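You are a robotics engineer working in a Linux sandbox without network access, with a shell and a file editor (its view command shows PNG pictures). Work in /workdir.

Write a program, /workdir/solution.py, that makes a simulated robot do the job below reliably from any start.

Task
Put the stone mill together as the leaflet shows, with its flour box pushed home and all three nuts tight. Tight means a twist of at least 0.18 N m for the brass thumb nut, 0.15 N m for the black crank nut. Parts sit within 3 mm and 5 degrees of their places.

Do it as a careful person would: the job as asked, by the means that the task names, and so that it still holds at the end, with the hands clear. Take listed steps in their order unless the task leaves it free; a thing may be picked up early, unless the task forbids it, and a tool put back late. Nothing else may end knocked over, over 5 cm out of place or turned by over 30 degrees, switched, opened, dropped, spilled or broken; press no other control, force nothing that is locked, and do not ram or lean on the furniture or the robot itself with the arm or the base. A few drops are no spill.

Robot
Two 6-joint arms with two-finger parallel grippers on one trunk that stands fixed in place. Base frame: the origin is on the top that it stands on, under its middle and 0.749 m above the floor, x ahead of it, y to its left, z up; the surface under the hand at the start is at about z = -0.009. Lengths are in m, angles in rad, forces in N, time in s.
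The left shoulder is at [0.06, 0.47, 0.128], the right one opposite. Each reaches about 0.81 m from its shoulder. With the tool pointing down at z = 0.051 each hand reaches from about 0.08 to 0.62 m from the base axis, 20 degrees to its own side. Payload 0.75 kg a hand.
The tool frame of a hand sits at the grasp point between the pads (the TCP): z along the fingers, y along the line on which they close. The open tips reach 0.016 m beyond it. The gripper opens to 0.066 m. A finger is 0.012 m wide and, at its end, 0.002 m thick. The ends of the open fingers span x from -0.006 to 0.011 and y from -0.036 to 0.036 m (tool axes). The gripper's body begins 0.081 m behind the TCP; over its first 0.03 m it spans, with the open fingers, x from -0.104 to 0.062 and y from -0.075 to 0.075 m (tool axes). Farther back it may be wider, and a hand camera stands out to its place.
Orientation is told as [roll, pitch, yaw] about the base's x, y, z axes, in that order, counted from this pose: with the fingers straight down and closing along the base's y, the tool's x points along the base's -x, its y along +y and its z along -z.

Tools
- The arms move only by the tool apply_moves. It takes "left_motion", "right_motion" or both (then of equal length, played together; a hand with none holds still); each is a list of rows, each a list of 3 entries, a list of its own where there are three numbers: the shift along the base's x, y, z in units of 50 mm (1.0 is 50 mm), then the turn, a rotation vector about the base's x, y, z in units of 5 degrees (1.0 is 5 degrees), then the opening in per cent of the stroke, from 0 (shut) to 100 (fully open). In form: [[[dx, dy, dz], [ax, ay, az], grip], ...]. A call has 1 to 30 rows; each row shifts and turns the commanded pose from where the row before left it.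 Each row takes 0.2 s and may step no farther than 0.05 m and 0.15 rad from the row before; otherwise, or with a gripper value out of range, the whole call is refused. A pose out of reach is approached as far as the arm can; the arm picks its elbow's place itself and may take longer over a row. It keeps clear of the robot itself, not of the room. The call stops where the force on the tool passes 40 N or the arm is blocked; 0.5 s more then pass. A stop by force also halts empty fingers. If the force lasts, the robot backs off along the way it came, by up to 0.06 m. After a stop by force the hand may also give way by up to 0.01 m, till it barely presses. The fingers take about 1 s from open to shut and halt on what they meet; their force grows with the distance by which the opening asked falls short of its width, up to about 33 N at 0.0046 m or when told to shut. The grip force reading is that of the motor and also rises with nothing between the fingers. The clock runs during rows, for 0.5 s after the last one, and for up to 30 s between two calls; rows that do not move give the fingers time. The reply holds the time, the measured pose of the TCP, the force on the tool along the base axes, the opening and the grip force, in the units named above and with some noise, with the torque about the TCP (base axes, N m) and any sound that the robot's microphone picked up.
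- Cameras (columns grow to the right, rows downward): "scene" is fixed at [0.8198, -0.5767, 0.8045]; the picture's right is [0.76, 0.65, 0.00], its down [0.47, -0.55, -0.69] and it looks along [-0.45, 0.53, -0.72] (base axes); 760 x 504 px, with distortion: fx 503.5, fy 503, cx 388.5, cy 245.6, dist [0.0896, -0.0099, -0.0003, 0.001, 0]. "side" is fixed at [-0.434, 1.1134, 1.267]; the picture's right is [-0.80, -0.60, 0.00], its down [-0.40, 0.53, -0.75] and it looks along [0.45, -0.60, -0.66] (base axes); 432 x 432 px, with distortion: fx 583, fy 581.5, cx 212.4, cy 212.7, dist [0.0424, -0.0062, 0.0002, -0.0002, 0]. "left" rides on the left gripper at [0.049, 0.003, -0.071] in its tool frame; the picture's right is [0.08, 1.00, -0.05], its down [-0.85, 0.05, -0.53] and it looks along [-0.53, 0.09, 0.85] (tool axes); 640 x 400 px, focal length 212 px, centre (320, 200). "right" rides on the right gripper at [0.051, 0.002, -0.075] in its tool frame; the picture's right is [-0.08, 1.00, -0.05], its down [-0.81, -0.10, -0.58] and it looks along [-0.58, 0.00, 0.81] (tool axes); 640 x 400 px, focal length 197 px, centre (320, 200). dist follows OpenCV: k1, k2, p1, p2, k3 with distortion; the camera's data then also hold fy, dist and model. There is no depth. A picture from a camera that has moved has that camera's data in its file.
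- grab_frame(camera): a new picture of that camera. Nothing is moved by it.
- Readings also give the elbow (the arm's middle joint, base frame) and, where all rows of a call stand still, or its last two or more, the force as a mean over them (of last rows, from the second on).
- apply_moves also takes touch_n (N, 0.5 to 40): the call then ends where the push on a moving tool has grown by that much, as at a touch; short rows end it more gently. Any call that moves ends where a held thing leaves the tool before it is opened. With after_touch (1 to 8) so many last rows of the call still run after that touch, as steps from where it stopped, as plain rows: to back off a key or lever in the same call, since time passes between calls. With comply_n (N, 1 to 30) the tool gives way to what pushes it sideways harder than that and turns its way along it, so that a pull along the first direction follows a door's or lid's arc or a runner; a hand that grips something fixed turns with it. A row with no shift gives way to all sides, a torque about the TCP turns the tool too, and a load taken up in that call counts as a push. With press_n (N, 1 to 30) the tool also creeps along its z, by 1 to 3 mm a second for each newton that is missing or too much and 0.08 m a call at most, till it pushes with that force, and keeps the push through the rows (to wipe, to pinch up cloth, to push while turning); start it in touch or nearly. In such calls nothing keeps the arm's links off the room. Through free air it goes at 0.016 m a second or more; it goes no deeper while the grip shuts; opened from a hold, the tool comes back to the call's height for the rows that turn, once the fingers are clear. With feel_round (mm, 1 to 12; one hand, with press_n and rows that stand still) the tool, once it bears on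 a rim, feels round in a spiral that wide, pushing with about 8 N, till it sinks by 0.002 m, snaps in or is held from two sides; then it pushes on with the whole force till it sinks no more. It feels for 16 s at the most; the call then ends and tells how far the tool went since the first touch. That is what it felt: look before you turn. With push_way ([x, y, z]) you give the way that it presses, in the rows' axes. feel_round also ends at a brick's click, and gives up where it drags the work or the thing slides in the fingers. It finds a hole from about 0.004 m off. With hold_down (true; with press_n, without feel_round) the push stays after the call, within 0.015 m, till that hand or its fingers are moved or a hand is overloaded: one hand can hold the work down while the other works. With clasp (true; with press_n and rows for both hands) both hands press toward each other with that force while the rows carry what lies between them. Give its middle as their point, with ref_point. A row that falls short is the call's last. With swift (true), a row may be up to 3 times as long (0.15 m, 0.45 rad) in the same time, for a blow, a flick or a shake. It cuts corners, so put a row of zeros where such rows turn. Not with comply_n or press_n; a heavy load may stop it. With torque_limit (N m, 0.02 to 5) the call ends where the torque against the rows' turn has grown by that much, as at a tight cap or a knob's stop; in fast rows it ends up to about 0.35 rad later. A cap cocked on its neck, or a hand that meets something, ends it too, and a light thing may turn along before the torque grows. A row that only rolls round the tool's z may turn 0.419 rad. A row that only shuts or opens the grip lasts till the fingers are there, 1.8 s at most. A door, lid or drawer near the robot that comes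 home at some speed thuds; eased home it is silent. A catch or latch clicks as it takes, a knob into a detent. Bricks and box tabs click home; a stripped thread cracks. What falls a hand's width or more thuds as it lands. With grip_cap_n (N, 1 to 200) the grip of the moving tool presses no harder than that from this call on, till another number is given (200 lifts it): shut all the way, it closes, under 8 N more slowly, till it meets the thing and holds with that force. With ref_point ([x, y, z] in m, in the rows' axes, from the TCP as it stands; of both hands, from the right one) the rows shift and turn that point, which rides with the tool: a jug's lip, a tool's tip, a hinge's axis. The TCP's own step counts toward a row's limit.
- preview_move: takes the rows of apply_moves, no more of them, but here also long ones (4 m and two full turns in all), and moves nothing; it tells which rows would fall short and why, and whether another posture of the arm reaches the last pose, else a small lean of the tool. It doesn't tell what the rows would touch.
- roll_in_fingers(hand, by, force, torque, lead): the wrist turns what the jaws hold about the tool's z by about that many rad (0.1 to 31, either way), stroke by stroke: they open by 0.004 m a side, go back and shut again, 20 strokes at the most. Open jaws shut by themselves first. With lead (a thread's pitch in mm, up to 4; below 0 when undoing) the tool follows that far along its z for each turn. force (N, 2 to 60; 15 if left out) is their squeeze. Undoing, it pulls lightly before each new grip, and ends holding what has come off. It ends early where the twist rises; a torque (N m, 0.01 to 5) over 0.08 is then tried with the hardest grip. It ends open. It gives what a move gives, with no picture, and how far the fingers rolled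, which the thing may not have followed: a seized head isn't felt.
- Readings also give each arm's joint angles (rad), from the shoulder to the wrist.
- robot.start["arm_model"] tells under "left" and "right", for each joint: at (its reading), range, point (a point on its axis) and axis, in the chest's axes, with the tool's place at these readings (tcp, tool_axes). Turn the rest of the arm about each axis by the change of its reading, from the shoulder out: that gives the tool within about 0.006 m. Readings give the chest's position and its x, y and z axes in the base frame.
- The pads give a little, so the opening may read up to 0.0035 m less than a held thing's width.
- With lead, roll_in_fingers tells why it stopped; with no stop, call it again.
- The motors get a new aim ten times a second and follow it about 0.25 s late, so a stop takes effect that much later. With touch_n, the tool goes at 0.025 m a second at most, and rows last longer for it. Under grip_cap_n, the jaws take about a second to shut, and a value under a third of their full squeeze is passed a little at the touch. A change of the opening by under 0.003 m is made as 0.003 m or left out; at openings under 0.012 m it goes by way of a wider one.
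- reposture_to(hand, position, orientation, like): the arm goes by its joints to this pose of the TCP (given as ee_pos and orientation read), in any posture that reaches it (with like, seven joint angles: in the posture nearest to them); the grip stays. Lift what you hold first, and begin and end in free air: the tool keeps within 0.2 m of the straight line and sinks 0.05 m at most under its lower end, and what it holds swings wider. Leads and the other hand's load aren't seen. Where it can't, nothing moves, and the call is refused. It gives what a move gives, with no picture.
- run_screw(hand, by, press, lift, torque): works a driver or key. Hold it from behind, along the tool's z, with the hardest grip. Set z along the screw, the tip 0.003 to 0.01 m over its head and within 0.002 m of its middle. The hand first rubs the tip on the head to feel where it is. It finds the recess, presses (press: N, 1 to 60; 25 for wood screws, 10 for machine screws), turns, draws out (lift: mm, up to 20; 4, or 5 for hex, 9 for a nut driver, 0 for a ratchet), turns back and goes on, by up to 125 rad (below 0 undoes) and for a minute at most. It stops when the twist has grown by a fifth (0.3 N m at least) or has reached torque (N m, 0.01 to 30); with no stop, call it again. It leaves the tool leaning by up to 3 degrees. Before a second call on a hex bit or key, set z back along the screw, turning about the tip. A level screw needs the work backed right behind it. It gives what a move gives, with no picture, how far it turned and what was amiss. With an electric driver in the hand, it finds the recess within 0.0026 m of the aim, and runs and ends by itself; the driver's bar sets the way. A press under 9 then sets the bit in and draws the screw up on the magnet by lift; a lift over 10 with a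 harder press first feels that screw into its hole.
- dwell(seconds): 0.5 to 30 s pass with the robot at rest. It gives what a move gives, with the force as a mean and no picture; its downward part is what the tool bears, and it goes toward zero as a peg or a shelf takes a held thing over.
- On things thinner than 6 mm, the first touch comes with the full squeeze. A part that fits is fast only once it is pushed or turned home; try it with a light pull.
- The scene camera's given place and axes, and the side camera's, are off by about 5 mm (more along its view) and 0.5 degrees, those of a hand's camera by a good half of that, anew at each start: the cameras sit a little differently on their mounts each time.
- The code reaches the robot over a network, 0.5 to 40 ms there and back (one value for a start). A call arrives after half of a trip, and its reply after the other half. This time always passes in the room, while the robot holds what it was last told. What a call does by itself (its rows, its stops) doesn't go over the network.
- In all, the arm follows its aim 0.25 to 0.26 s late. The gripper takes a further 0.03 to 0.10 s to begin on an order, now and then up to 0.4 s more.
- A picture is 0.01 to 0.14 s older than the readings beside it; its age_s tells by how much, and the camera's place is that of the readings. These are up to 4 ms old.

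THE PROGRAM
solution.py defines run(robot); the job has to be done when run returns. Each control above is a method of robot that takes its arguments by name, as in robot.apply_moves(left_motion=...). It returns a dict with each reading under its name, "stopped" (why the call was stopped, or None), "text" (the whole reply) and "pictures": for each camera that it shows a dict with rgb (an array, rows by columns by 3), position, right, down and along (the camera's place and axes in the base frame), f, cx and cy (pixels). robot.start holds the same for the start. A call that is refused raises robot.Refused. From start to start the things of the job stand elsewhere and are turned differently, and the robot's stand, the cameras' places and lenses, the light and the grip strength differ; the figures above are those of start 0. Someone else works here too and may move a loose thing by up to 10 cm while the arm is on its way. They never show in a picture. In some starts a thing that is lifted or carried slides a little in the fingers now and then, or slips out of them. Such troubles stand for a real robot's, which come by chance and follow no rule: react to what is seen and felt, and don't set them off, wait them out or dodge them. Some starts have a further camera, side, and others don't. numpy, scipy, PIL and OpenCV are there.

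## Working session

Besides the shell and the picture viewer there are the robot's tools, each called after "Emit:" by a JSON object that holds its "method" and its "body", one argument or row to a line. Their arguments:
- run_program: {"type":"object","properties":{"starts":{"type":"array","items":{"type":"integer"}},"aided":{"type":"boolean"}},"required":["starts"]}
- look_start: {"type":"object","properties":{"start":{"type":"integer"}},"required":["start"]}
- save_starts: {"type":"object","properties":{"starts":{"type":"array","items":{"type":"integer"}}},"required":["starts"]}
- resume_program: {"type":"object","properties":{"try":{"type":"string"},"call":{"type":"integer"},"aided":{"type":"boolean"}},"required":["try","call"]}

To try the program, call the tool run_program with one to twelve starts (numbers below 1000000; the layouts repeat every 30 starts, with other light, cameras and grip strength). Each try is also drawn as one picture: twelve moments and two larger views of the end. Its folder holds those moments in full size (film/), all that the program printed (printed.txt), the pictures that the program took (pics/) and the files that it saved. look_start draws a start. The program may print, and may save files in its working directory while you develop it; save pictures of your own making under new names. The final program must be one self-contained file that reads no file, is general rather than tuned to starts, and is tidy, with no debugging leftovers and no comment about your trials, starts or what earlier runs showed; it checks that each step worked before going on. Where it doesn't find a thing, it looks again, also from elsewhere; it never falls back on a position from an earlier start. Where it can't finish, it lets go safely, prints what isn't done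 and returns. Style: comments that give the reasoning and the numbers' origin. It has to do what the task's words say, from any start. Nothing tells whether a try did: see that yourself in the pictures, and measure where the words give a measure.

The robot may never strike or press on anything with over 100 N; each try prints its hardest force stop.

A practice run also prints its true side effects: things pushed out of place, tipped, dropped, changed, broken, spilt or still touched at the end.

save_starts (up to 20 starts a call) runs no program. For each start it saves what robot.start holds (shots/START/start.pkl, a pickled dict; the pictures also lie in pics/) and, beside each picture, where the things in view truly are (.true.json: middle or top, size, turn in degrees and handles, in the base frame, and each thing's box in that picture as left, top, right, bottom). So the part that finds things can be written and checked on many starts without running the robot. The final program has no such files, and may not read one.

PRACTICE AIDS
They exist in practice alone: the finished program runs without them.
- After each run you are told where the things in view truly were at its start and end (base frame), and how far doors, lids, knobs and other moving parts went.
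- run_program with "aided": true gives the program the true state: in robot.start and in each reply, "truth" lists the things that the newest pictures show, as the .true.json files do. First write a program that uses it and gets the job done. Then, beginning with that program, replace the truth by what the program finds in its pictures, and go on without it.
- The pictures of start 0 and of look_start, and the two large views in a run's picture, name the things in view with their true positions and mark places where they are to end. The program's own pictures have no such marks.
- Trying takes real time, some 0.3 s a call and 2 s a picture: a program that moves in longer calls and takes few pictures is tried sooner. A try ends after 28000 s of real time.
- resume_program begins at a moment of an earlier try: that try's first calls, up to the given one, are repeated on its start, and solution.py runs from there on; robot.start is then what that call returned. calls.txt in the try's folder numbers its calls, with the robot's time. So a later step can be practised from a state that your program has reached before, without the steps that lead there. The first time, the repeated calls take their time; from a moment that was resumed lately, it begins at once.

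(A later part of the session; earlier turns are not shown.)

```bash
cd /workdir && cat src/d_arm.py src/e_bench.py
```

```text
# ======================================================================================
# One arm: kinematics, the gripper's shape, and moving in spite of soft joints
# ======================================================================================

# Links and ranges as robot.start["arm_model"] gives them. Joints are counted here without the
# dummy third one, and on both arms in the sense of the right one.
UPPER_ARM, FOREARM, HAND = np.array([0.05955, 0.0, 0.3]), 0.3, 0.1997
# The elbow is stretched at 0.2, and the robot doesn't take its wrist through straight (0).
JOINT_LOW = np.array([-3.054, -1.815, 0.2, -3.054, 0.0, -3.054])
JOINT_HIGH = np.array([3.054, 1.222, 3.107, 3.054, 2.199, 3.054])
# Room for the readings' offsets (up to 0.09 rad) and for the command's lead over the joint.
# Near those two straight postures a millimetre at the tool takes much of a joint's way.
JOINT_LOW += [0.1, 0.1, 0.38, 0.2, 0.3, 0.2]
JOINT_HIGH -= [0.1, 0.08, 0.2, 0.2, 0.12, 0.2]
LEARNING = np.array([0.2, 0.7, 0.3, 0.12, 0.15, 0.12])  # less where the lead is mostly chance
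STIFFNESS = np.array([165, 165, 165, 70, 70, 14])  # N m a radian, from a blocked tool's readings
STROKE = 0.066
PAD = np.array([2.7, 0.0, 11.0]) * MM  # the middle of the fingers' last 10 mm, in the tool frame

# The gripper in mm (tool frame), measured in pictures that one hand took of the other. Each
# entry: z0, z1, (x0, x1, y0, y1) at z0 and at z1. A finger's y counts from its pad.
FINGER = [(-35, 16, (-19.9, 17.8, 0, 24.4), (-2.2, 7.6, 0, 1.5)),
          (-45, -35, (-30, 32, 0, 29), (-19.9, 17.8, 0, 24.4)),
          (-62, -45, (-30, 32, 0, 29), None), (-81, -62, (-22, 22, 0, 29), None)]
PALM = [(-105, -81, (-22, 22, -75, 75), None), (-230, -105, (-40, 28, -32, 32), None),
        (-115, -84, (-66, -22, -21, 21), (-52, -22, -21, 21)),
        (-145, -100, (-112, -60, -22, 22), None), (-97, -70, (37, 63, -13, 13), None)]
CAMERA = Shape([Prism(oblong(*PALM[-1][2]), *PALM[-1][:2])], spacing=400)
LINK = Shape([rod(45, -30, 330, sides=8)], spacing=400)


class Trouble(Exception):
    """A step didn't go as planned."""


class Stuck(Exception):
    """The job can't go on."""


class Moved(Trouble):
    """A part isn't where it was last known to be."""

    def __init__(self, part, how="isn't where it was"):
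        super().__init__(f"the {part.name} {how}")
        self.part = part


def gripper_blocks(opening):
    def placed(span, sign):
        return (*span[:2], *sorted(sign * (opening / 2 + y) for y in span[2:]))

    return ([(z0, z1, placed(low, sign), placed(high or low, sign))
             for z0, z1, low, high in FINGER for sign in (-1, 1)]
            + [(z0, z1, low, high or low) for z0, z1, low, high in PALM])


@functools.cache
def gripper_shape(opening):
    """The gripper as something that hides things, with 1 mm to spare; opening in mm."""
    spare = np.array([-1, 1, -1, 1])
    return Shape([Prism(oblong(*(low + spare)), z0, z1 + 1, top=oblong(*(high + spare)))
                  for z0, z1, low, high in gripper_blocks(opening)[:-1]], spacing=200)


@functools.cache
def gripper_balls(opening):
    """Balls (x, y, z, radius in m) that fill the gripper; opening in mm."""
    def spread(low, high, radius):
        inset = min(0.8 * radius, (high - low) / 2)
        count = 1 + int(np.ceil((high - low - 2.1 * radius) / (1.5 * radius)))
        return np.linspace(low + inset, high - inset, count) if count > 1 else [(low + high) / 2]

    balls = []
    for z0, z1, low, high in gripper_blocks(opening):
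        z = z1
        while z > z0 + 3:
            x0, x1, y0, y1 = np.add(low, np.subtract(high, low) * (z - z0) / (z1 - z0))
            radius = np.clip(min(y1 - y0, z1 - z0) / 1.8, 1.2, 10 if z1 > -95 else 20)
            balls += itertools.product(spread(x0, x1, radius), spread(y0, y1, radius),
                                       [max(z - 0.8 * radius, z0 + 0.8 * radius)], [radius])
            z -= max(1.5 * radius, 3)
    return np.array(balls) * MM


def fingertip_shape(opening):
    """The fingers' outline near the tips, where their inner faces fall back by 4.7 mm in 51."""
    shape = Shape([Prism(oblong(-19.9, 17.75, *sorted(sign * (opening / 2 + np.r_[4.74, 24.4]))),
                         -35, 16,
                         top=oblong(-2.23, 7.61, *sorted(sign * (opening / 2 + np.r_[0, 1.53]))))
                   for sign in (-1, 1)], spacing=0.5)
    shape.crease[:] = False
    shape.face_a[shape.points[:, 2] < -20] = 0  # farther back the fingers are curved
    return shape


def chain(joints):
    """The frames of shoulder, elbow and tool, from the shoulder's place."""
    q = np.moveaxis(joints, -1, 0)
    shoulder = turn(2, q[0]) @ turn(1, q[1])
    elbow = shoulder @ shift(*UPPER_ARM) @ turn(1, q[2])
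    wrist = elbow @ shift(z=FOREARM) @ turn(2, q[3]) @ turn(1, q[4]) @ turn(2, q[5])
    return np.array([shoulder, elbow, wrist @ shift(z=HAND)])


def unchain(poses):
    """Joint angles for tool poses from the shoulder; out of reach, the elbow is stretched."""
    wrist = apply(poses, [0, 0, -HAND])
    upper, kink = norm(UPPER_ARM), np.arctan2(UPPER_ARM[0], UPPER_ARM[2])
    bend = np.arccos(np.clip((norm(wrist) ** 2 - upper ** 2 - FOREARM ** 2)
                             / (2 * upper * FOREARM), -1, 1))
    swing = np.arctan2(wrist[..., 1], wrist[..., 0])
    reach = (np.arctan2(norm(wrist[..., :2]), wrist[..., 2])
             - np.arctan2(FOREARM * np.sin(bend), upper + FOREARM * np.cos(bend)))
    rest = inverse(turn(2, swing) @ turn(1, reach + bend)) @ poses
    return np.stack([swing, reach - kink, bend + kink, np.arctan2(rest[..., 1, 2], rest[..., 0, 2]),
                     lean(rest), np.arctan2(rest[..., 2, 1], -rest[..., 2, 0])], -1)


def slack(joints):
    """How far the joint that is nearest to its limit may still go."""
    return np.minimum(joints - JOINT_LOW, JOINT_HIGH - joints).min(-1)


def loads(joints):
    """The weight's moment on shoulder and elbow, as a share of that of the level arm."""
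    elbow = np.sin(joints[..., 1] + joints[..., 2])
    return 0.6 * np.sin(joints[..., 1] + 0.2) + 0.4 * elbow, elbow


class Arm:
    """Poses and joint angles here are the true ones, as far as calibration knows them; what
    the robot reads is called told."""

    def __init__(self, robot, side):
        self.robot, self.side = robot, side
        self.mirror = 1 if side == "right" else -1
        self.shoulder = np.add(robot.start["chest position"],
                               robot.start["arm_model"][side]["point"][1])
        # The six joints' offsets, shoulder and elbow flex, the shoulder's shift and its tilt.
        self.errors = np.zeros(13)
        self.local = np.eye(4)     # what the latest look at the mill showed to be left over
        self.grip = 100.0
        self.held = None           # a Body whose pose is given in the tool frame
        self.read(robot.start)
        self.mount = inverse(self.told_pose) @ View(robot.start["pictures"][side]).pose
        self.aim = self.told_pose  # the commanded pose, from which rows count
        self.stop = None           # why the last move was cut short
        self.learnt = np.zeros((2, 6))  # see leads()

    def read(self, reply):
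        side, mirror = self.side, self.mirror
        axes = Rotation.from_euler("xyz", reply[side + "_orientation"]).as_matrix() * [-1, 1, -1]
        self.told_pose = make_pose(axes, reply[side + "_ee_pos"])
        self.told = np.delete(reply[side + "_joint angles"], 2) * [mirror, 1, 1, mirror, 1, mirror]
        self.opening = reply[side + "_grip_width"]
        self.reply = reply

    def root(self, errors):
        return nudged(shift(*self.shoulder), np.r_[errors[8:], 0])

    def frames(self, joints):
        return self.local @ self.root(self.errors) @ chain(joints)

    def forward(self, joints):
        return self.frames(joints)[2]

    def solve(self, poses):
        return unchain(inverse(self.local @ self.root(self.errors)) @ poses)

    def solve_told(self, pose):
        return unchain(shift(*-self.shoulder) @ pose)

    def corrected(self, told, told_pose, errors):
        """The true pose for readings; the pose is told more finely than the angles."""
        joints = told + errors[:6]
        joints[1:3] += errors[6:8] * loads(told)
        return (self.root(errors) @ chain(joints)[2]
                @ inverse(shift(*self.shoulder) @ chain(told)[2]) @ told_pose)

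    @property
    def pose(self):
        return self.local @ self.corrected(self.told, self.told_pose, self.errors)

    @property
    def joints(self):
        return self.solve(self.pose)

    def balls(self, joints, opening=None):
        """Centres (a set for each row of joints) and radii of balls that fill the arm."""
        gripper = gripper_balls(round((self.opening if opening is None else opening) / MM))
        shoulder, elbow, tool = self.frames(joints)
        shares = np.linspace(0.2, 1, 9)[:, None]
        centres = [apply(tool, gripper[:, :3]), apply(shoulder, shares * UPPER_ARM),
                   apply(elbow, (shares - 0.1) * FOREARM * UP)]
        return np.concatenate(centres, -2), np.r_[gripper[:, 3], [0.045] * 18]

    def bodies(self, pose=None, opening=None):
        """The gripper, its camera and the two long links, as things in the way."""
        pose = self.pose if pose is None else pose
        shoulder, elbow, _ = self.frames(self.solve(pose))
        return [Body("gripper", gripper_shape(round((opening or self.opening) / MM)), pose),
                Body("camera", CAMERA, pose), Body("forearm", LINK, elbow),
                Body("upper arm", LINK, shoulder @ turn(1, 0.2))]

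    def find_mount(self, picture):
        """Correct the camera's place on the hand from where it sees the open fingertips."""
        view = View(picture, self.mount)
        tips = Body("fingertips", fingertip_shape(self.opening / MM), np.eye(4))
        scores = cv2.blur(view.shift_scores(*view.edges(tips), 25), (5, 5))
        middle = np.array([0, 0, 0.005])
        ray = view.rays(view.project(middle) + cv2.minMaxLoc(scores)[3] - 25)
        guess = shift(*(view.eye + ray * norm(middle - view.eye) - middle))
        fit = fit_pose([view], [tips.at(guess)], [0.003] * 3 + [0.005] * 3,
                       spreads=(8, 6, 4, 3, 2, 1), prior=np.eye(4))
        return fit.support, inverse(fit.pose) @ self.mount

    def leads(self, joints):
        """How far the command is ahead of each joint as it slides backward, and forward: a
        rough rule from moving the joints to and fro, plus what this arm's moves have shown."""
        shoulder, elbow = loads(joints)
        sag = np.array([0, -0.026 * shoulder, -0.006 * elbow, 0, 0, 0])
        friction = np.array([0.003, 0.004 + 0.02 * abs(shoulder), 0.01, 0.003, 0.005, 0.003])
        return np.sort([sag - friction, sag + friction] + self.learnt, axis=0)

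    @property
    def lead(self):
        return self.solve_told(self.aim) - self.solve_told(self.told_pose)

    def follow(self, path, opening=None, touching=False, rest=0, torques=0.0, **options):
        """Go through rows of joint angles; False if the call was cut short. A joint stays put
        till its command is ahead by what friction takes, so that lead is added as it sets off.
        The motors count in steps of 0.0015 rad; less than that isn't worth setting off for."""
        if opening is not None:
            self.grip = float(np.clip(100 * opening / STROKE, 0, 100))
        if self.stop and len(path):
            self.restate_aim()
        before = self.joints
        offsets = self.solve_told(self.told_pose) - before
        lead, sliding, aims = np.clip(self.lead, *self.leads(before)), np.zeros(6), []
        for joints in path:
            share = np.clip(np.abs(joints - before) / 0.002, 0, 1)
            lead += share * (np.choose(joints > before, self.leads(joints)) - lead)
            sliding += share * (np.sign(joints - before) - sliding)
            aims.append(shift(*self.shoulder) @ chain(joints + offsets + lead + torques / STIFFNESS)[2])
            before = joints
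        arrived = self.command(aims, rest, **options)
        if arrived and not touching:
            misses = self.lead - self.leads(self.joints)
            self.learnt += LEARNING * np.clip([-sliding, sliding], 0, 1) * misses.clip(-0.02, 0.02)
            self.learnt = self.learnt.clip(-LEARNING / 20, LEARNING / 20)
        return arrived

    def command(self, aims, rest=0, **options):
        """Pass the commanded pose through aims, then stand still for some rows."""
        steps = []
        for aim in aims:
            step = step_between(self.aim, aim)
            count = 1 + int(max(norm(step[:3]) / 0.049, norm(step[3:]) / 0.148))
            steps += [step / count] * count
            self.aim = aim
        rows = [[list(step[:3] / 0.05), list(step[3:] / (5 * DEG)), self.grip]
                for step in steps + [np.zeros(6)] * rest]
        for first in range(0, len(rows), 30):
            self.read(self.robot.apply_moves(**{self.side + "_motion": rows[first:first + 30]},
                                             **options))
            stop = self.reply["stopped"] or ("out of reach" in self.reply["text"]) * "out of reach"
            self.stop = stop or self.stop
            if self.held and stop:  # empty fingers take a second to shut
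                self.read(self.robot.dwell(seconds=1))
            if self.held and self.opening < 0.0012:  # the thinnest wall reads 0.0025 m
                part, self.held = self.held.at(self.pose @ self.held.pose), None
                raise Moved(part, "slipped out of the fingers")
            if stop:
                return False
        return True

    def restate_aim(self):
        """Rows add up with some drift, and a stop takes the command back to about where the
        tool rests. A posture is absolute."""
        if self.stop:
            resting = self.solve_told(self.told_pose) + self.leads(self.joints).mean(0)
            self.aim, self.stop = shift(*self.shoulder) @ chain(resting)[2], None
        angles = Rotation.from_matrix(self.aim[:3, :3] * [-1, 1, -1]).as_euler("xyz")
        with contextlib.suppress(self.robot.Refused):
            self.read(self.robot.reposture_to(
                hand=self.side, position=list(self.aim[:3, 3]), orientation=list(angles),
                like=self.reply[self.side + "_joint angles"]))

    def line(self, goal, speed=0.08, start=None):
        """Poses along the straight way to a pose, one for each row of 0.2 s."""
        start = self.pose if start is None else start
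        step = step_between(start, goal)
        count = 1 + int(max(norm(step[:3]), 0.12 * norm(step[3:])) / (0.2 * speed))
        return [nudged(start, step * (k + 1) / count) for k in range(count)]

    def trace(self, poses, **options):
        path = self.solve(np.array(poses))
        if slack(path).min() < min(slack(self.joints), 0) - 0.15:
            raise Trouble(f"the {self.side} arm doesn't reach there")
        return self.follow(path, **options)

    def move(self, goal, speed=0.08, **options):
        return self.trace(self.line(goal, speed), **options)

    def rates(self, point):
        """How a point (tool frame) shifts and turns with each joint: 6 x 6."""
        here, *moved = self.forward(self.joints + 1e-4 * np.eye(7, 6, -1)) @ shift(*point)
        return np.transpose([step_between(here, pose) / 1e-4 for pose in moved])

    def push(self, goal, point, force):
        """Move against a force that is expected at a point. The arm is softer across its reach
        than along it, so merely aiming farther would push askew and tip the wrist."""
        return self.move(goal, 0.005, touching=True, torques=force @ self.rates(point)[:3])

    def wriggle(self, goal, point, radius, twist, rows=24):
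        """Move to a pose while a point (tool frame) circles and twists about the vertical.
        Shoulder and elbow take no part in that: friction would make them jump as they turn back."""
        start = self.pose
        shares = np.arange(1, rows + 1) / rows
        path = self.solve(np.array([nudged(start, s * step_between(start, goal)) for s in shares]))
        rates = self.rates(point) * [1, 0, 0, 1, 1, 1]
        weights = np.diag([1, 1, 0.1, 0.02, 0.02, 0.1])
        phase = np.arange(rows) * 2 * np.pi / 6
        swell = np.sin(np.pi * shares).clip(0) ** 0.3
        steps = np.outer(radius * np.cos(phase), np.eye(6)[0]) + np.outer(radius * np.sin(phase), np.eye(6)[1])
        steps[:, 5] = twist * np.sin(0.62 * phase)
        path += swell[:, None] * steps @ (np.linalg.pinv(weights @ rates) @ weights).T
        return self.follow(path, touching=True)

    def set_opening(self, opening, **options):
        self.follow([], opening, touching=True, rest=2, **options)

    def settle(self, goal, tolerance=0.0007, speed=0.05):
        """Move, and correct what friction has left over; the height matters less. A tool that
        stays put over 4 mm short is blocked, and pressing on won't help."""
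        for _ in range(5):
            before = self.pose
            self.move(goal, speed)
            miss, gone = step_between(self.pose, goal), step_between(before, self.pose)
            if (norm(miss * [1, 1, 0.4, 0.04, 0.04, 0.04]) < tolerance
                    or norm(miss[:3]) > 0.004 and norm(gone[:3]) < 0.001):
                break


# ======================================================================================
# What stands on the table, and ways for the arms between it
# ======================================================================================

TRAVEL_ROOM = 0.03  # on the way the tool sags by up to 0.02 m and cuts corners
TALLEST = 0.155    # of the loose things: the spindle in its block
PARKED = np.array([0, -0.55, 1.7, 0, 1.7, 0])


@functools.cache
def sparse_points(shape):
    """Points on the shape's edges, about 6 mm apart."""
    return shape.points[np.unique(np.round(shape.points / 6), axis=0, return_index=True)[1]]


def gap_to(bodies, part):
    points = part.to_world(sparse_points(part.shape))
    return min(body.distance(points).min() for body in bodies)


class Bench:
    def __init__(self, robot):
        self.robot = robot
        self.arms = [Arm(robot, "left"), Arm(robot, "right")]
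        self.table = 0.0   # the table's height and the parts' scale, till they are measured
        self.scale = 1.0
        self.mill = []     # the base, then the parts fitted so far
        self.loose = []    # what else is on the table
        self.mirages = []  # places where a part was expected and wasn't found
        self.shunned = []  # arms with joint angles that have given trouble in this step
        self.unseen = 0.0  # how tall the things may be that haven't been found yet
        self.fixtures = [Body("mast", MAST, np.eye(4))]
        self.fixtures += [Body(arm.side, ARM_FOOT, shift(*arm.shoulder[:2])) for arm in self.arms]
        self.chance = np.random.default_rng(0)

    def other(self, arm):
        return self.arms[arm is self.arms[0]]

    def nearest(self, point):
        return min(self.arms, key=lambda arm: norm(arm.shoulder - point))

    def things(self):
        return self.fixtures + self.mill + self.loose

    def others(self, part):
        return [body for body in self.things() if body is not part]

    def named(self, name):
        return next(body for body in self.mill + self.loose if body.name == name)

    def room(self, arm, joints, opening=None, held=None, ignore=(), floor=0.0, other=None):
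        """For each row of joint angles, the gap (up to 0.05 m) between everything else and the
        arm with the held part. The table counts as lower by floor; other stands for the other
        arm's bodies where it will be elsewhere by then."""
        joints = np.atleast_2d(joints)
        centres, radii = arm.balls(joints, opening)
        gripper = len(radii) - 18
        # The robot keeps its gripper some centimetres off its own upper arm.
        own = norm(centres[:, :gripper:3, None] - centres[:, None, gripper:gripper + 9:2])
        own = (own - radii[:gripper:3, None]).min((1, 2)) - 0.075
        if held is not None:
            points = apply(arm.forward(joints), held.to_world(sparse_points(held.shape)))
            centres = np.concatenate([centres, points], 1)
            radii = np.r_[radii, np.zeros(points.shape[1])]
        gaps = np.minimum(centres[..., 2] - radii - self.table - self.unseen + floor, 0.05)
        gaps[:, gripper:gripper + 9] = 0.05  # the upper arm never points down
        for body in [*self.things(), *(self.other(arm).bodies() if other is None else other)]:
            if body not in ignore:
                near = norm(centres - body.middle) - radii < body.radius + gaps.min(1)[:, None]
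                if body.name == arm.side:
                    near[:, gripper:gripper + 9] = False
                if near.any():
                    reach = np.broadcast_to(radii, near.shape)[near]
                    gaps[near] = np.minimum(gaps[near], body.distance(centres[near]) - reach)
        return np.minimum(gaps.min(1), own)

    def way_out(self, arm, joints):
        """Joint angles, 0.01 m apart, on the roomiest straight way out into free air."""
        pose, ways = arm.forward(joints), []
        inward = unit((arm.shoulder - pose[:3, 3]) * [1, 1, 0])
        for way in unit(np.array([UP, -pose[:3, 2], UP + inward, 0.2 * UP + inward])):
            path = arm.solve(shift(*np.outer(way, np.arange(0, 0.2, 0.01))) @ pose)
            room = np.where(slack(path) > -0.1, self.room(arm, path, held=arm.held), 0)
            last = np.argmax(room.clip(None, TRAVEL_ROOM))
            if room[0] >= TRAVEL_ROOM:
                return path[:1]
            crowding = np.exp(-room[:last + 1] / 0.004).sum() + 100 * (TRAVEL_ROOM - room[last]).clip(0)
            ways.append((crowding, path[:last + 1]))
        return min(ways, key=lambda way: way[0])[1]

    def stations_near(self, arm, end, count):
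        """Joint angles to pass: over an end, toward the shoulder, folded up, and some at random."""
        pose = arm.forward(end)
        inward = unit((arm.shoulder - pose[:3, 3]) * [1, 1, 0])
        rise, back = combinations([0.03, 0.07, 0.13, 0.2, 0.28, 0.36], [0, 0.08, 0.2])
        steps = [*(rise[:, None] * UP + back[:, None] * inward), -0.06 * pose[:3, 2],
                 *self.chance.normal([0, 0, 0.1], 0.08, (count, 3))]
        folded = np.r_[end[0], PARKED[1:5], end[5]]
        folding = np.linspace(end, folded, count) + self.chance.normal(0, 0.15, (count, 6))
        stations = np.vstack([arm.solve(shift(*np.transpose(steps)) @ pose), folded, folding,
                              end - np.outer([0.1, 0.25, 0.5], np.eye(6)[1])])
        return stations[(slack(stations) > 0) & (self.room(arm, stations, held=arm.held) > 0.012)]

    def route(self, arm, ends, wanted, count):
        """Joint angles to pass on the shortest way with the wanted room; None if none is found."""
        def length(a, b):
            return np.abs((a - b) * [0.5, 0.5, 0.4, 0.25, 0.25, 0.12]).sum(-1)

        @functools.cache
        def clear(i, j):
            way = np.linspace(stations[i], stations[j], 2 + int(length(*stations[[i, j]]) / 0.025))
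            # Where an end is cramped, the way has to gain room as it leaves that end.
            needed = np.min(end_room - 0.002 + 100 * wanted ** 2 * length(way[:, None], ends), 1)
            return np.all(self.room(arm, way, held=arm.held) > np.minimum(needed, wanted))

        end_room = self.room(arm, ends, held=arm.held)
        stations = np.vstack([ends, *(self.stations_near(arm, end, count) for end in ends)])
        legs = length(stations[:, None], stations) + 0.15  # each stop takes time
        for _ in range(25 * count):
            before, way = dijkstra(legs, indices=1, return_predecessors=True)[1], [0]
            while before[way[-1]] >= 0:
                way.append(before[way[-1]])
            blocked = [(i, j) for i, j in zip(way, way[1:]) if not clear(i, j)]
            if not blocked:
                return stations[way] if len(way) > 1 else None
            for i, j in blocked:
                legs[i, j] = legs[j, i] = np.inf

    def travel(self, arm, goal, opening=None):
        """Go to joint angles, gathering speed gently after each station and losing it before.
        The fingers go to a new opening only in free air."""
        leaving = self.way_out(arm, arm.joints)
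        if opening is not None and abs(min(opening, STROKE) - arm.opening) > 0.002:
            arm.follow(leaving[1:])
            arm.set_opening(opening)
            leaving = self.way_out(arm, arm.joints)
        arriving = self.way_out(arm, goal)[::-1]
        for wanted, count, speed in ((TRAVEL_ROOM, 10, 1.0), (0.016, 30, 0.4)):
            stations = self.route(arm, np.array([leaving[-1], arriving[0]]), wanted, count)
            if stations is not None:
                break
        else:
            self.shunned.append((arm, goal))
            raise Trouble(f"there is no clear way for the {arm.side} arm")
        path = [*leaving[1:]]
        for start, end in zip(stations, stations[1:]):
            poses = arm.forward(np.linspace(start, end, 9))
            steps = np.array([step_between(a, b) for a, b in zip(poses, poses[1:])])
            count = 8 / speed * max(norm(steps[:, :3]).max() / 0.04, norm(steps[:, 3:]).max() / 0.13,
                            np.abs(end - start).max() / 1.6)
            if count > 0.02:
                pace = np.r_[0.25, 0.6, np.ones(max(int(count - 0.7), 0)), 0.6, 0.25]
                path += [start + (end - start) * share for share in np.cumsum(pace) / pace.sum()]
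        arrived = arm.follow(path)
        arm.restate_aim()
        if not arrived or len(arriving) > 1 and not arm.follow(arriving):
            self.shunned.append((arm, goal))
            raise Trouble(f"the {arm.side} arm was stopped on its way")

    def park(self, arm):
        """Fold the arm up over its own side of the table."""
        if np.abs(arm.joints - PARKED).max() > 0.25:
            self.travel(arm, PARKED, None if arm.held else STROKE)

    def lookouts(self, arm, point, distances, dips, rolls=(0,), slant=20):
        """Joint angles from which the hand's camera sees a point, with the distance, the
        sight's dip and bearing, and the roll about it. The sight passes the fingertips at a
        slant of 27 degrees to the fingers; at a smaller one they don't hide the point."""
        distance, dip, bearing, roll = combinations(distances, np.radians(dips),
                                                    np.arange(24) * 15 * DEG, np.radians(rolls))
        poses = (shift(*point) @ turn(2, bearing) @ turn(1, np.pi / 2 + dip) @ turn(2, roll)
                 @ shift(z=-distance) @ turn(1, slant * DEG) @ shift(*-arm.mount[:3, 3]))
        joints = arm.solve(poses)
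        usable = slack(joints) > 0.08
        return [values[usable] for values in (joints, distance, dip, bearing, roll)]

    def go_to_best(self, arm, joints, costs, room=0.025):
        """Take the open hand to the cheapest joint angles with room and a way; give their index."""
        order, tries = np.argsort(costs), 0
        for first in range(0, len(order), 40):
            batch = order[first:first + 40]
            for index in batch[self.room(arm, joints[batch], STROKE) > room]:
                try:
                    self.travel(arm, joints[index], STROKE)
                    return index
                except Trouble:
                    tries += 1
                    if tries == 4:
                        raise
        raise Trouble(f"the {arm.side} arm has no room there")

    def look(self, arm):
        """A picture from the hand's camera, placed by the calibrated arm."""
        picture = self.robot.grab_frame(camera=arm.side)["pictures"][arm.side]
        return View(picture, arm.pose @ arm.mount, arm.bodies()[:1] + self.other(arm).bodies())
```

```bash
cd /workdir && cat src/h_plans.py && sed -n '/def anchor/,/^    def /p' src/f_mill.py && cat dev/hooks.py | head -150
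```

```text
# ======================================================================================
# Choosing the arm, the hold and, where one move won't do, a place to set a part down
# ======================================================================================

TAKE_SPARE, DROP_SPARE = 0.016, 0.010  # the fingers' opening beyond a part's width
HOVER = 0.03                           # how far over its first gate a carried part arrives


@functools.cache
def hold_poses(shape, scale, hold, steepest):
    about, slant, flip, tilt = np.radians(combinations(hold.turns, hold.slants, [0, 180],
                                                       range(-steepest, steepest + 1, 10)))
    poses = (shift(hold.axis * scale * MM) @ turn(2, about) @ shift(*np.multiply(hold.point, scale * MM))
             @ turn(0, slant) @ turn(2, flip) @ turn(1, np.pi + tilt) @ shift(*-PAD))
    # Leaning fingers must not cut into a curved wall by more than the pads give.
    fingers = fingertip_shape(hold.width * scale).points[::6] * MM
    return [pose for pose in poses if shape.distance(apply(pose, fingers) / (scale * MM)).min() > -1.7]


def toppled(part):
    return lean(part.pose) > 45 * DEG


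def grasps(part, holds=None):
    """All tool poses (in the part's frame) that hold it, with each one's width and cost. A part
    that lies flat may leave the fingertips less depth above the table."""
    steepest, backs = (160, (0, 3)) if toppled(part) else (70, (0,))
    found = [(pose @ shift(z=-back * MM), hold.width * part.scale * MM, hold.cost + back / 3)
             for hold, back in itertools.product(holds or HOLDS[part.name], backs)
             for pose in hold_poses(part.shape, part.scale, hold, steepest)]
    return map(np.array, zip(*found))


def alike(name, pose):
    """All poses in which a part looks as it does in this one."""
    return pose @ turn(2, np.arange(LOOKS[name]) * 2 * np.pi / LOOKS[name])


def most_like(pose, poses):
    return poses[np.sum(poses[:, :3, :3] * pose[:3, :3], (1, 2)).argmax()]


def ways_to_set_down(part):
    """Upright; a toppled part also on the side that is most nearly down already."""
    models = ways_to_lie(part.name, part.scale)
    sides = [model.at(pose) for model in models for pose in alike(part.name, model.pose)
             if toppled(part) and abs(lean(pose) - 90 * DEG) < 10 * DEG]
    sides.sort(key=lambda side: -side.pose[2, :3] @ part.pose[2, :3])
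    return [model for model in models if not toppled(model)] + sides[:1]


def leaning(tools):
    """The cost of a tool's lean, steep beyond 60 degrees, and of that of the camera's sight of
    the fingertips: from the side, it can't tell well how far off a held part is."""
    tool, sight = np.pi - lean(tools), np.pi - lean(tools @ turn(1, -27 * DEG))
    return tool ** 2 + tool ** 8 + (sight / 1.25) ** 8


class Plan:
    def __init__(self, cost=np.inf, arm=None, grasp=None, width=None, goal=None):
        self.cost, self.arm, self.grasp, self.width, self.goal = cost, arm, grasp, width, goal


class Planner(Surveyor):
    def in_mill(self, place, yaw=0.0):
        return self.mill[0].pose @ shift(*np.multiply(place, self.scale * MM)) @ turn(2, yaw)

    def strain(self, arm, tools, way):
        """What it costs to work at tool poses and along a way from them: infinite out of reach;
        high for a leaning tool, a joint near its limit or a long reach (a soft, sticky arm)."""
        joints = arm.solve(tools)
        least = np.minimum(slack(joints), slack(arm.solve(shift(*way) @ tools)))
        cost = leaning(tools) + 2 * loads(joints)[0] + 2 * np.exp(-np.abs(least) / 0.12)
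        for bad in (bad for side, bad in self.shunned if side is arm):
            cost += 2 * np.exp(-norm((joints - bad) * [2, 2, 2, 2, 2, 1]) ** 2)
        return np.where(least > 0.03, cost, np.inf)

    def effort(self, arm, tools, openings, way, ignore, other=()):
        """The strain, and more where the open gripper has little room beside other things."""
        cost = self.strain(arm, tools, way)
        openings = np.broadcast_to(np.minimum(openings, STROKE), cost.shape)
        for opening, gone in itertools.product(np.unique(openings), np.arange(0.003, norm(way), 0.03)):
            chosen = np.isfinite(cost) & (openings == opening)
            if chosen.any():
                poses, back = np.unique(tools[chosen].round(5), axis=0, return_inverse=True)
                room = self.room(arm, arm.solve(shift(*gone * unit(way)) @ poses), opening,
                                 ignore=ignore, floor=0.003, other=other)[back.ravel()]
                spread = 0.005 if gone < 0.01 else 0.008
                cost[chosen] += np.where(room > 0.002, 2 * np.exp(-np.abs(room) / spread), np.inf)
        return cost

    def lift_way(self, part):
        """The spindle has to come out of its block first."""
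        return UP * (0.06 if part.name == "spindle" else 0.045)

    def plan(self, part, goals, way, now=None, holds=None):
        """The cheapest way to bring a part (from the pose now) to one of the goals in one move."""
        holds, widths, extra = grasps(part, holds)
        now, best = part.pose if now is None else now, Plan()
        for arm in self.arms:
            take = self.effort(arm, now @ holds, widths + TAKE_SPARE, self.lift_way(part), [part])
            able = np.flatnonzero(np.isfinite(take))
            if len(able):
                cost = (extra + take / 2)[able] + self.effort(arm, goals[:, None] @ holds[able],
                                                              widths[able] + DROP_SPARE, way, [part])
                goal, k = np.unravel_index(cost.argmin(), cost.shape)
                if cost.min() < best.cost:
                    best = Plan(cost.min(), arm, holds[able[k]], widths[able[k]], goals[goal])
        return best

    def lane(self):
        """The room that the box needs in front of the mill."""
        return Body("lane", LANE, self.mill[0].pose, self.scale)

    def free_places(self, part, model, shy_of=()):
        """Poses on the table between the arms for a part that lies like the model: two fingers'
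        width from all else, and a hand's width more from the things that it is shy of."""
        x, y, z = combinations(np.arange(0.12, 0.55, 0.035), np.arange(-0.42, 0.43, 0.035),
                               [self.table + 0.005])
        room = np.min([body.distance(np.c_[x, y, z]) - 0.02 * (body is self.mill[0])
                       - 0.09 * (body in shy_of) for body in [*self.others(part), self.lane()]], 0)
        free = room > norm(model.to_world(model.shape.corners)[:, :2]).max() + 0.025
        looks = 1 if toppled(model) else LOOKS[part.name]
        yaws = np.radians(range(0, 360 // looks, 15 if looks > 1 else 20))
        places = shift(x[free], y[free], self.table)[:, None] @ turn(2, yaws) @ model.pose
        return places.reshape(-1, 4, 4)

    def plan_by_table(self, part, goals, way, shy_of=()):
        """A move to a free place from which the goals are reached; its cost is that of both.
        A toppled part is stood up there, or laid on its side in a handier direction."""
        holds, widths, extra = grasps(part)
        lift, best = self.lift_way(part), Plan()
        takes = [self.effort(arm, part.pose @ holds, widths + TAKE_SPARE, lift, [part]) / 2
                 for arm in self.arms]
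        puts = [extra + self.effort(arm, goals[:, None] @ holds, widths + DROP_SPARE, way,
                                    [part]).min(0) for arm in self.arms]

        def roughly(places, other_ends):
            """For each place, the cost of a move that has one end there."""
            costs = []
            for arm, known in zip(self.arms, other_ends):
                few = np.argsort(known + leaning(places[0] @ holds) / 2)[:40]
                costs.append(known[few] + self.strain(arm, places[:, None] @ holds[few], lift) / 2)
            return np.min(costs, (0, 2))

        for model in ways_to_set_down(part):
            places = self.free_places(part, model, shy_of)
            if not len(places):
                continue
            rough = roughly(places, takes) + roughly(places, puts)
            for _ in range(12):
                if rough.min() >= best.cost - 1:
                    break
                place = places[rough.argmin()]
                rough[norm(places[:, :3, 3] - place[:3, 3]) < 0.05] = np.inf
                first = self.plan(part, alike(part.name, place), lift)
                first.cost = first.cost / 2 + self.plan(part, goals, way, place).cost
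                best = min(best, first, key=lambda plan: plan.cost)
        return best

    def hooks(self, part, way):
        """Points at which the shut fingertips can drag a part that way, with their costs: 3 mm
        deep in a flat part's holes, or else just over the table behind the part."""
        top = part.shape.high[2]
        holes = [part.to_world([*hole.middle[:2], top - 3]) for hole in part.shape.holes]
        behind = part.middle - np.outer(np.arange(0, 0.12, 0.002), unit(way))
        behind = [behind[np.argmax(part.distance(behind) > gap)] for gap in (0.01, 0.03)]
        return ([(point, 0) for point in holes if top < 20 and not toppled(part)]
                + [(np.r_[point[:2], self.table + 0.002], 3) for point in behind])

    def plan_drag(self, part):
        """Where to hook a part, and where to drag it: nearer to the shoulder and into the open."""
        best, cramped = Plan(), min(gap_to(self.others(part), part) - 0.002, 0.01)
        about, tilt = np.radians(combinations(range(0, 360, 15), range(-65, 66, 10)))
        lowest = shift(-PAD[0] + 0.0049 * np.sign(tilt), 0, -0.016)  # the tips' lower corner
        for way in 0.07 * turn(2, np.arange(0, 360, 30) * DEG)[:, :3, 0]:
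            gaps = [gap_to(self.others(part), part.at(shift(*share * way) @ part.pose))
                    for share in (0.3, 0.6, 1)]
            hooks = self.hooks(part, way) if min(gaps) > cramped else []
            for (point, cost), arm in itertools.product(hooks, self.arms):
                tools = shift(*point) @ turn(2, about) @ turn(1, np.pi + tilt) @ lowest
                tips = apply(tools, gripper_balls(0)[:, :3])
                clear = np.all(part.distance(tips) > gripper_balls(0)[:, 3] - 0.003 * (not cost), 1)
                costs = np.where(clear, self.effort(arm, tools, 0, way, [part]), np.inf)
                costs += cost + 30 * way @ unit(part.middle - arm.shoulder) - 40 * min(gaps[-1], 0.04)
                if costs.min() < best.cost:
                    best = Plan(costs.min(), arm, inverse(part.pose) @ tools[costs.argmin()], 0,
                                shift(*way) @ part.pose)
        return best
    def anchor(self, view, others=()):
        """Correct a picture's camera by the mill in it; gives that correction, or None."""
        firm = [body for body in self.mill if body.name not in TURNING]
        fit = fit_pose([view], firm, [0.003] * 3 + [0.008] * 3, spreads=(4, 2.5, 1.5, 0.8),
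                       others=[*others, *(body for body in self.things() if body not in firm)])
        if fit.support < 0.3 or fit.count < 60:
            return None
        correction = self.mill[0].pose @ inverse(fit.pose)
        view.pose = correction @ view.pose
        return correction

    def find_front(self, views):


# ---------------------------------------------------------------- dev only
import pickle, sys, time, traceback
np.set_printoptions(precision=2, suppress=True, linewidth=220)
class Tap:
    def __init__(s, robot, n=0):
        s.t0 = time.time(); s.r = robot; s.start = robot.start; s.Refused = robot.Refused; s.n = n; s.t = 0; s.truth = {}; s.last = []
        s.f = open('out.log', 'w'); s.views = []; s.moves = []; s.take(robot.start); s.texts = open('texts.log', 'w')
    def take(s, r):
        s.t = r.get('t', s.t)
        if r.get('truth') and r.get('pictures'):
            s.last = r['truth']
            for t in r['truth']:
                s.truth[(t['name'], tuple(t['centre']))] = t
    def __getattr__(s, k):
        def call(**kw):
            s.n += 1
            if time.time() - s.t0 > LIMIT: raise RuntimeError('out of real time')
            try: r = getattr(s.r, k)(**kw)
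            except s.Refused as e: log('   REFUSED', k, e); raise
            s.take(r)
            L = [l for l in r.get('text', '').split('\n') if l and not l.startswith(('left_', 'right_', 'chest', 't:', 'left joints', 'right joints'))]
            if k != 'grab_frame': print(s.n, k, {a: (len(b) if a.endswith('motion') else b) for a, b in kw.items()}, L, file=s.texts)
            if r.get('stopped'): log('   STOP', k, r['stopped'])
            for l in L:
                if 'out of reach' in l: log('   REACH', l[-90:])
                if 'sound' in l.lower() or 'heard' in l.lower(): log('   SOUND', l)
            return r
        return call
TAP = None; DRY = False; LIMIT = 1e9
def log(*a):
    if TAP is None: print(*a)
    else: print('[%d %.0fs]' % (TAP.n, TAP.t), *a, file=TAP.f, flush=True)
def wrap_method(cls, name):
    def deco(fn):
        old = getattr(cls, name)
        setattr(cls, name, lambda self, *a, **k: fn(old, self, *a, **k))
    return deco
def brief(b): return None if b is None else (b.name, b.pose.copy(), b.scale)
@wrap_method(Bench, 'look')
def _(old, self, arm):
    v = old(self, arm); v.n = TAP.n
    TAP.views.append(dict(n=TAP.n, side=arm.side, pose=v.pose.copy(), tool=arm.pose, told=arm.told, told_pose=arm.told_pose, opening=arm.opening, mount=arm.mount, other=(self.other(arm).joints, self.other(arm).opening),
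                          mill=[brief(b) for b in self.mill], loose=[brief(b) for b in self.loose], held={a.side: brief(a.held) for a in self.arms}, truth=TAP.last, scale=self.scale))
    return v
@wrap_method(Arm, 'follow')
def _(old, self, path, *a, **k):
    q0, l0 = self.joints, self.lead.copy()
    r = old(self, path, *a, **k)
    TAP.moves.append(dict(n=TAP.n, side=self.side, q0=q0, l0=l0, path=np.array(path), q1=self.joints, l1=self.lead.copy(), k=k, ok=r, held=self.held and self.held.name, F=self.reply[self.side + '_wrist_force'], T=self.reply[self.side + '_ft_torque'], w=self.opening, g=self.reply[self.side + '_finger_force']))
    return r
def dev_run(robot, fn, n=0):
    global TAP
    TAP = Tap(robot, n); t = time.process_time()
    try: fn(TAP)
    except Exception:
        log(traceback.format_exc()); print('CRASH', traceback.format_exc()[-300:])
    log('cpu', time.process_time() - t)
    pickle.dump((TAP.views, TAP.moves), open('log.pkl', 'wb')); TAP.texts.close()
def overlay(view,bodies,others=(),k=3,crop=None,rot=True,pad=12,size=None):
    P=[view.project(view.edges(b,[*others,*[o for o in bodies if o is not b]])[0]) for b in bodies]
    if crop=='auto':
        A=np.vstack(P)
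        if len(A)==0: A=np.array([[0,0],view.size])
        c=(A.min(0)+A.max(0))/2;h=min((A.max(0)-A.min(0)).max()/2+pad,199)
        c=np.clip(c,h,view.size-h);crop=(int(c[0]-h),int(c[1]-h),int(c[0]-h)+int(2*h),int(c[1]-h)+int(2*h))
    if crop is None: crop=(0,0,*view.size)
    im=view.picture['rgb'].astype(np.float32)[crop[1]:crop[3],crop[0]:crop[2]]
    if size: k=size/max(im.shape[:2])
    im=cv2.resize(im,None,fx=k,fy=k,interpolation=cv2.INTER_CUBIC).clip(0,255)
    im=(255*(im/255)**0.8).astype(np.uint8)
    for i,p in enumerate(P):
        for u in (p-crop[:2]+0.5)*k-0.5: cv2.circle(im,(int(round(u[0]*8)),int(round(u[1]*8))),6,[(0,255,0),(255,0,255),(0,255,255),(255,255,0)][i%4],-1,cv2.LINE_AA,3)
    return np.ascontiguousarray(im[::-1,::-1]) if rot and view.size[0]==640 else im
TN={'flour box':'box','brass bush':'bush','grey bed stone':'bed','steel spindle':'spindle','beige runner stone':'runner','stone casing':'casing','wooden hopper':'hopper','black pillar':'pillar','green bridge':'bridge','orange crank':'crank','brass thumb nut':'thumb nut','black crank nut':'crank nut','spindle block':'block'}
def true_bodies(T,sc):
    out=[]
    for t in T:
        P=shift(*t['centre'][:2],t['foot_top_z'][0])@turn(2,t['yaw']*DEG)
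        if t['name']=='leaflet': out.append(Body('leaflet',LEAFLET,P,t['size'][0]/.420))
        elif t['name'] in TN:
            n=TN[t['name']];S=SHAPES[n]
            if n in('casing','bridge','box','bed'):P=P@turn(2,np.pi/2)
            out.append(Body(n,S,P@shift(*(-S.middle[:2]*sc*MM)),sc))
    return out

import os
from PIL import Image
def note(view, bodies, tag='', others=()):
    if TAP is None or DRY: return
    os.makedirs('ov', exist_ok=True)
    Image.fromarray(overlay(view, bodies, others, crop='auto', size=480, pad=25)).save('ov/%04d%s.jpg' % (getattr(view, 'n', TAP.n), tag), quality=90)
def mm(step): return np.r_[step[:3] * 1000, step[3:] / DEG].round(1)
def true_now(name): return [(t['centre'], t['yaw'], t['tilt'], t['foot_top_z']) for t in TAP.last if TN.get(t['name']) == name]
class Pk(pickle.Pickler):
    def persistent_id(s, o):
        if o is TAP: return 'tap'
        if isinstance(o, Seat): return SEATS.index(o)
        if isinstance(o, type) and globals().get(o.__name__) is o: return o.__name__
        if isinstance(o, Shape):
            for k, v in {**globals(), **SHAPES}.items():
                if v is o: return k
class Up(pickle.Unpickler):
    def persistent_load(s, k): return TAP if k == 'tap' else SEATS[k] if isinstance(k, int) else {**globals(), **SHAPES}[k]
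def save_state(J, tag):
    if DRY: return
    with open('state_%d.pkl' % TAP.n, 'wb') as f: Pk(f).dump(J.__dict__)
    pickle.dump((TAP.views, TAP.moves), open('log.pkl', 'wb'))
def load_state(cls, path):
    J = cls.__new__(cls); J.__dict__.update(Up(open(path, 'rb')).load()); TAP.n = int(path.split('_')[-1][:-4])
    for a in J.arms: a.read(TAP.start)
    TAP.start = pickle.load(open('/workdir/shots/%d/start.pkl' % (int(path.split('start')[1].split('/')[0]) % 30), 'rb'))
    return J
def in_mill(J, P): return np.r_[J.mill[0].to_shape(P[:3, 3]), step_between(np.eye(4), inverse(J.mill[0].pose @ turn(2, heading(inverse(J.mill[0].pose) @ P))) @ P)[3:5] / DEG, heading(inverse(J.mill[0].pose) @ P) / DEG].round(1)
def true_in_mill(J, name):
    return [(J.mill[0].to_shape(np.r_[c[:2], z[0]]).round(1).tolist(), round(y - heading(J.mill[0].pose) / DEG), t) for c, y, t, z in true_now(name) if norm(c[:2] - J.mill[0].pose[:2, 3]) < .12]
def after(cls, name, before=None):
    """log after a method, whatever way it ends; a fault in the logging must not end the run"""
    def deco(fn):
        old = getattr(cls, name)
        def new(self, *a, **k):
            r = b = None
            try: b = before and before(self, *a, **k)
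            except Exception: log('HOOK', name, traceback.format_exc()[-200:])
            try: r = old(self, *a, **k); return r
            finally:
                try: fn(self, r, b, *a, **k)
                except Exception: log('HOOK', name, traceback.format_exc()[-200:])
        setattr(cls, name, new)
    return deco
_print = print
def print(*a, **k):
    _print(*a, **k)
    if not k and TAP: log('PRINT', *a)
def tilt_of(g): return round(lean(g @ turn(0, np.pi)) / DEG * np.sign(g[2, 0]))
@after(Hands, 'spot', lambda s, p, *a: p.pose)
def _(s, f, P, part, views, reach):
    if not QUIET: log('  spot', part.name, f and 'sup %.2f n %d' % (f.support, f.count), mm(step_between(P, part.pose)), 'z %.1f' % ((part.pose[2, 3] - s.table) * 1000), '' if f else true_now(part.name)); note(views[-1], [part], 'spot')
@after(Hands, 'check_hold', lambda s, arm, v: arm.held.pose)
def _(s, f, P, arm, view):
    log('  hold', 'sup %.2f n %d' % (f.support, f.count), mm(step_between(P, arm.held.pose)), 'w %.1f' % (arm.opening * 1000))
    note(view, [arm.held.at(view.pose @ inverse(arm.mount) @ arm.held.pose)] + (s.mill if norm(arm.pose[:2, 3] - s.mill[0].pose[:2, 3]) < (.22 if arm.held.name == 'box' else .1) else []), 'hold')
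QUIET = []
@after(MillFinder, 'anchor', lambda s, v, *a: v.pose @ shift(z=.09))
def _(s, c, P, *a): QUIET or log('  anchor', None if c is None else mm(step_between(P, c @ P)))
@after(MillFinder, 'calibrate', lambda s, b: QUIET.append(1))
def _(s, V, _, b): QUIET.pop(); log('MILL', b.pose[:3, 3] * 1000, 'yaw %.1f scale %.4f' % (heading(b.pose) / DEG, b.scale), V and len(V), [round(t['size'][2] / .1484, 3) for t in TAP.truth.values() if 'steel' in t['name']], [round(t['yaw'] + 90) for t in TAP.truth.values() if t['name'] == 'leaflet'])
@after(Hands, 'tell_way_up', lambda s, *a: QUIET.append(1))
```

```bash
cd /workdir && grep -v "settle\|anchor\|    to \|  spot\|  hold" runs/031_start247/out.log | cut -c1-220 | head -70
```

```text
[0 0s] ===== box
[20 23s] LEAFLET [(array([602.2 , 275.82]), -88)] [([0.596, 0.305], -88.0)]
[110 325s] MILL [334.42  28.36  -8.64] yaw 4.3 scale 0.9360 20 [0.937] [2]
[110 325s] LEAFLET [(array([590.63, 311.22]), -87)] [([0.596, 0.305], -88.0)]
[156 418s] IDENT 34 14/14 block:4 box:5 bush:4 bed:3 runner:5 casing:1 hopper:3 pillar:5 pillar:9 bridge:7 thumb nut:9 thumb nut:8 crank:7 crank nut:8
[156 418s] STATE bearings cpu 166 ['327024']
[156 418s] REACH casing left cost 3.4 tilt -10 w 6 [136.    23.    -8.64] -> [365.   420.    -8.64]
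[175 492s] REACH box left cost 2.8 tilt 10 w 11 [ 64.03 319.88  -8.64] -> [252.75  22.25  -1.62]
[201 529s]  SLIDE False [-143.4   -0.9    9.6    0.2   -0.    -0.1]
[211 541s]  SLIDE False [-143.2    2.6    7.5   -0.2   -0.2    0.2]
[225 558s]  SLIDE False [-142.9   -2.     7.6    0.    -0.1    0.1]
[241 577s]  SLIDE False [-142.9   -0.3    5.7   -0.    -0.2   -0. ]
[259 598s]    STOP apply_moves stopped in row 1 (left hand): the force on the tool passed its limit at 40 N (the readings are from after the stop); the commanded pose is now the measured one
[262 602s]  SLIDE False [-143.3    2.3    8.7   -0.1    0.1    0.2]
[278 622s]  SLIDE False [-142.7   -4.5    8.7   -0.6   -0.2   -0. ]
[294 641s]    STOP apply_moves stopped in row 3 (left hand): the force on the tool passed its limit at 40 N (the readings are from after the stop); the commanded pose is now the measured one
[298 646s]    STOP apply_moves stopped in row 3 (left hand): the force on the tool passed its limit at 40 N (the readings are from after the stop); the commanded pose is now the measured one
[301 649s]  SLIDE False [-143.3    0.8    9.3   -0.1    0.    -0.2]
[303 651s] PRINT At the box: the box doesn't go in.
[310 666s] REACH box left cost 2.1 tilt 0 w 11 [134.44 270.01  -8.64] -> [252.75  22.25  -1.62]
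[321 680s]    STOP apply_moves stopped in row 4 (left hand): the held thing left the tool; the commanded pose is now the measured one
[322 681s] PRINT At the box: the box slipped out of the fingers.
[341 706s] TRACKED box [121.63 244.22   0.  ] box [121.1  250.25  10.08] [([0.127, 0.251, 0.01], 151.0, 0, [-0.009, 0.029])]
[341 706s] REACH box left cost 2.1 tilt 0 w 11 [135.54 275.25  -8.64] -> [252.75  22.25  -1.62]
[368 757s]  SLIDE False [-140.8   -0.8    8.3   -0.1    0.1   -0.3]
[379 772s]  SLIDE False [-141.     2.1    7.8    0.3   -0.1    0. ]
[392 789s]  SLIDE False [-140.4    0.2    8.3   -0.2   -0.1    0.2]
[403 803s]  SLIDE True [-135.1   -1.5   10.3   -0.3    0.1    0.2]
[415 823s]  SLIDE True [-95.   -1.    8.6  -0.2   0.2   0.2]
[417 825s] REACH box left cost 2.5 tilt 18 w 16 [245.79  20.8   -0.61] -> [288.22  24.9   -1.62]
[422 833s] PRINT At the box: the box lies otherwise than planned.
[422 833s] REACH box left cost 3.9 tilt 0 w 4 [331.14  27.29  -0.77] -> [105.56 219.99  -8.64]
[436 853s] PRINT At the box: the box isn't where it was.
[455 878s] TRACKED box [302.85  24.89   0.  ] box [272.94  22.01  10.08] [([0.274, 0.02, 0.017], -85.0, 4, [-0.006, 0.04])]
[455 878s] REACH box left cost 2.5 tilt 18 w 16 [244.34  17.99  -8.64] -> [288.22  24.9   -1.62]
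[461 897s] PRINT At the box: the box lies otherwise than planned.
[461 897s] REACH box left cost 3.9 tilt 0 w 4 [329.71  27.36  -2.93] -> [105.56 219.99  -8.64]
[474 917s] PRINT At the box: the box isn't where it was.
[493 942s] TRACKED box [301.13  24.6    0.  ] box [272.94  22.01  10.08] [([0.274, 0.02, 0.017], -85.0, 4, [-0.006, 0.04])]
[493 942s] REACH box left cost 2.5 tilt 18 w 16 [244.34  17.99  -8.64] -> [288.22  24.9   -1.62]
[499 960s] PRINT At the box: the box lies otherwise than planned.
[499 960s] REACH box left cost 3.9 tilt 0 w 4 [329.81  27.19  -3.02] -> [105.56 219.99  -8.64]
[513 980s] PRINT At the box: the box isn't where it was.
[532 1009s] TRACKED box [301.53  24.65   0.  ] box [272.94  22.01  10.08] [([0.274, 0.02, 0.017], -85.0, 4, [-0.006, 0.04])]
[532 1009s] REACH box left cost 2.5 tilt 18 w 16 [244.34  17.99  -8.64] -> [288.22  24.9   -1.62]
[538 1026s] PRINT At the box: the box lies otherwise than planned.
[538 1026s] REACH box left cost 3.9 tilt 0 w 4 [330.    27.5   -3.45] -> [105.56 219.99  -8.64]
[551 1046s] PRINT At the box: the box isn't where it was.
[570 1074s] TRACKED box [301.62  24.46   0.  ] box [273.95  22.01  10.08] [([0.274, 0.02, 0.017], -85.0, 4, [-0.006, 0.04])]
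[570 1074s] REACH box left cost 2.5 tilt 18 w 16 [245.35  17.99  -8.64] -> [288.22  24.9   -1.62]
[576 1091s] PRINT At the box: the box lies otherwise than planned.
[576 1091s] REACH box left cost 3.9 tilt 0 w 4 [330.04  27.76  -3.52] -> [105.56 219.99  -8.64]
[592 1113s]    REACH row 1 (row 1: the arm can't take that pose from this posture; short by 0.0 m and 0.07 rad)
[592 1113s] PRINT At the box: the box isn't where it was.
[592 1113s] PRINT Stopped, since the box has failed twelve times. Not done: box, bush, bed, spindle, runner, casing, hopper, pillar, pillar, bridge, thumb nut, thumb nut, crank, crank nut.
[597 1124s] cpu 306.9161185
```

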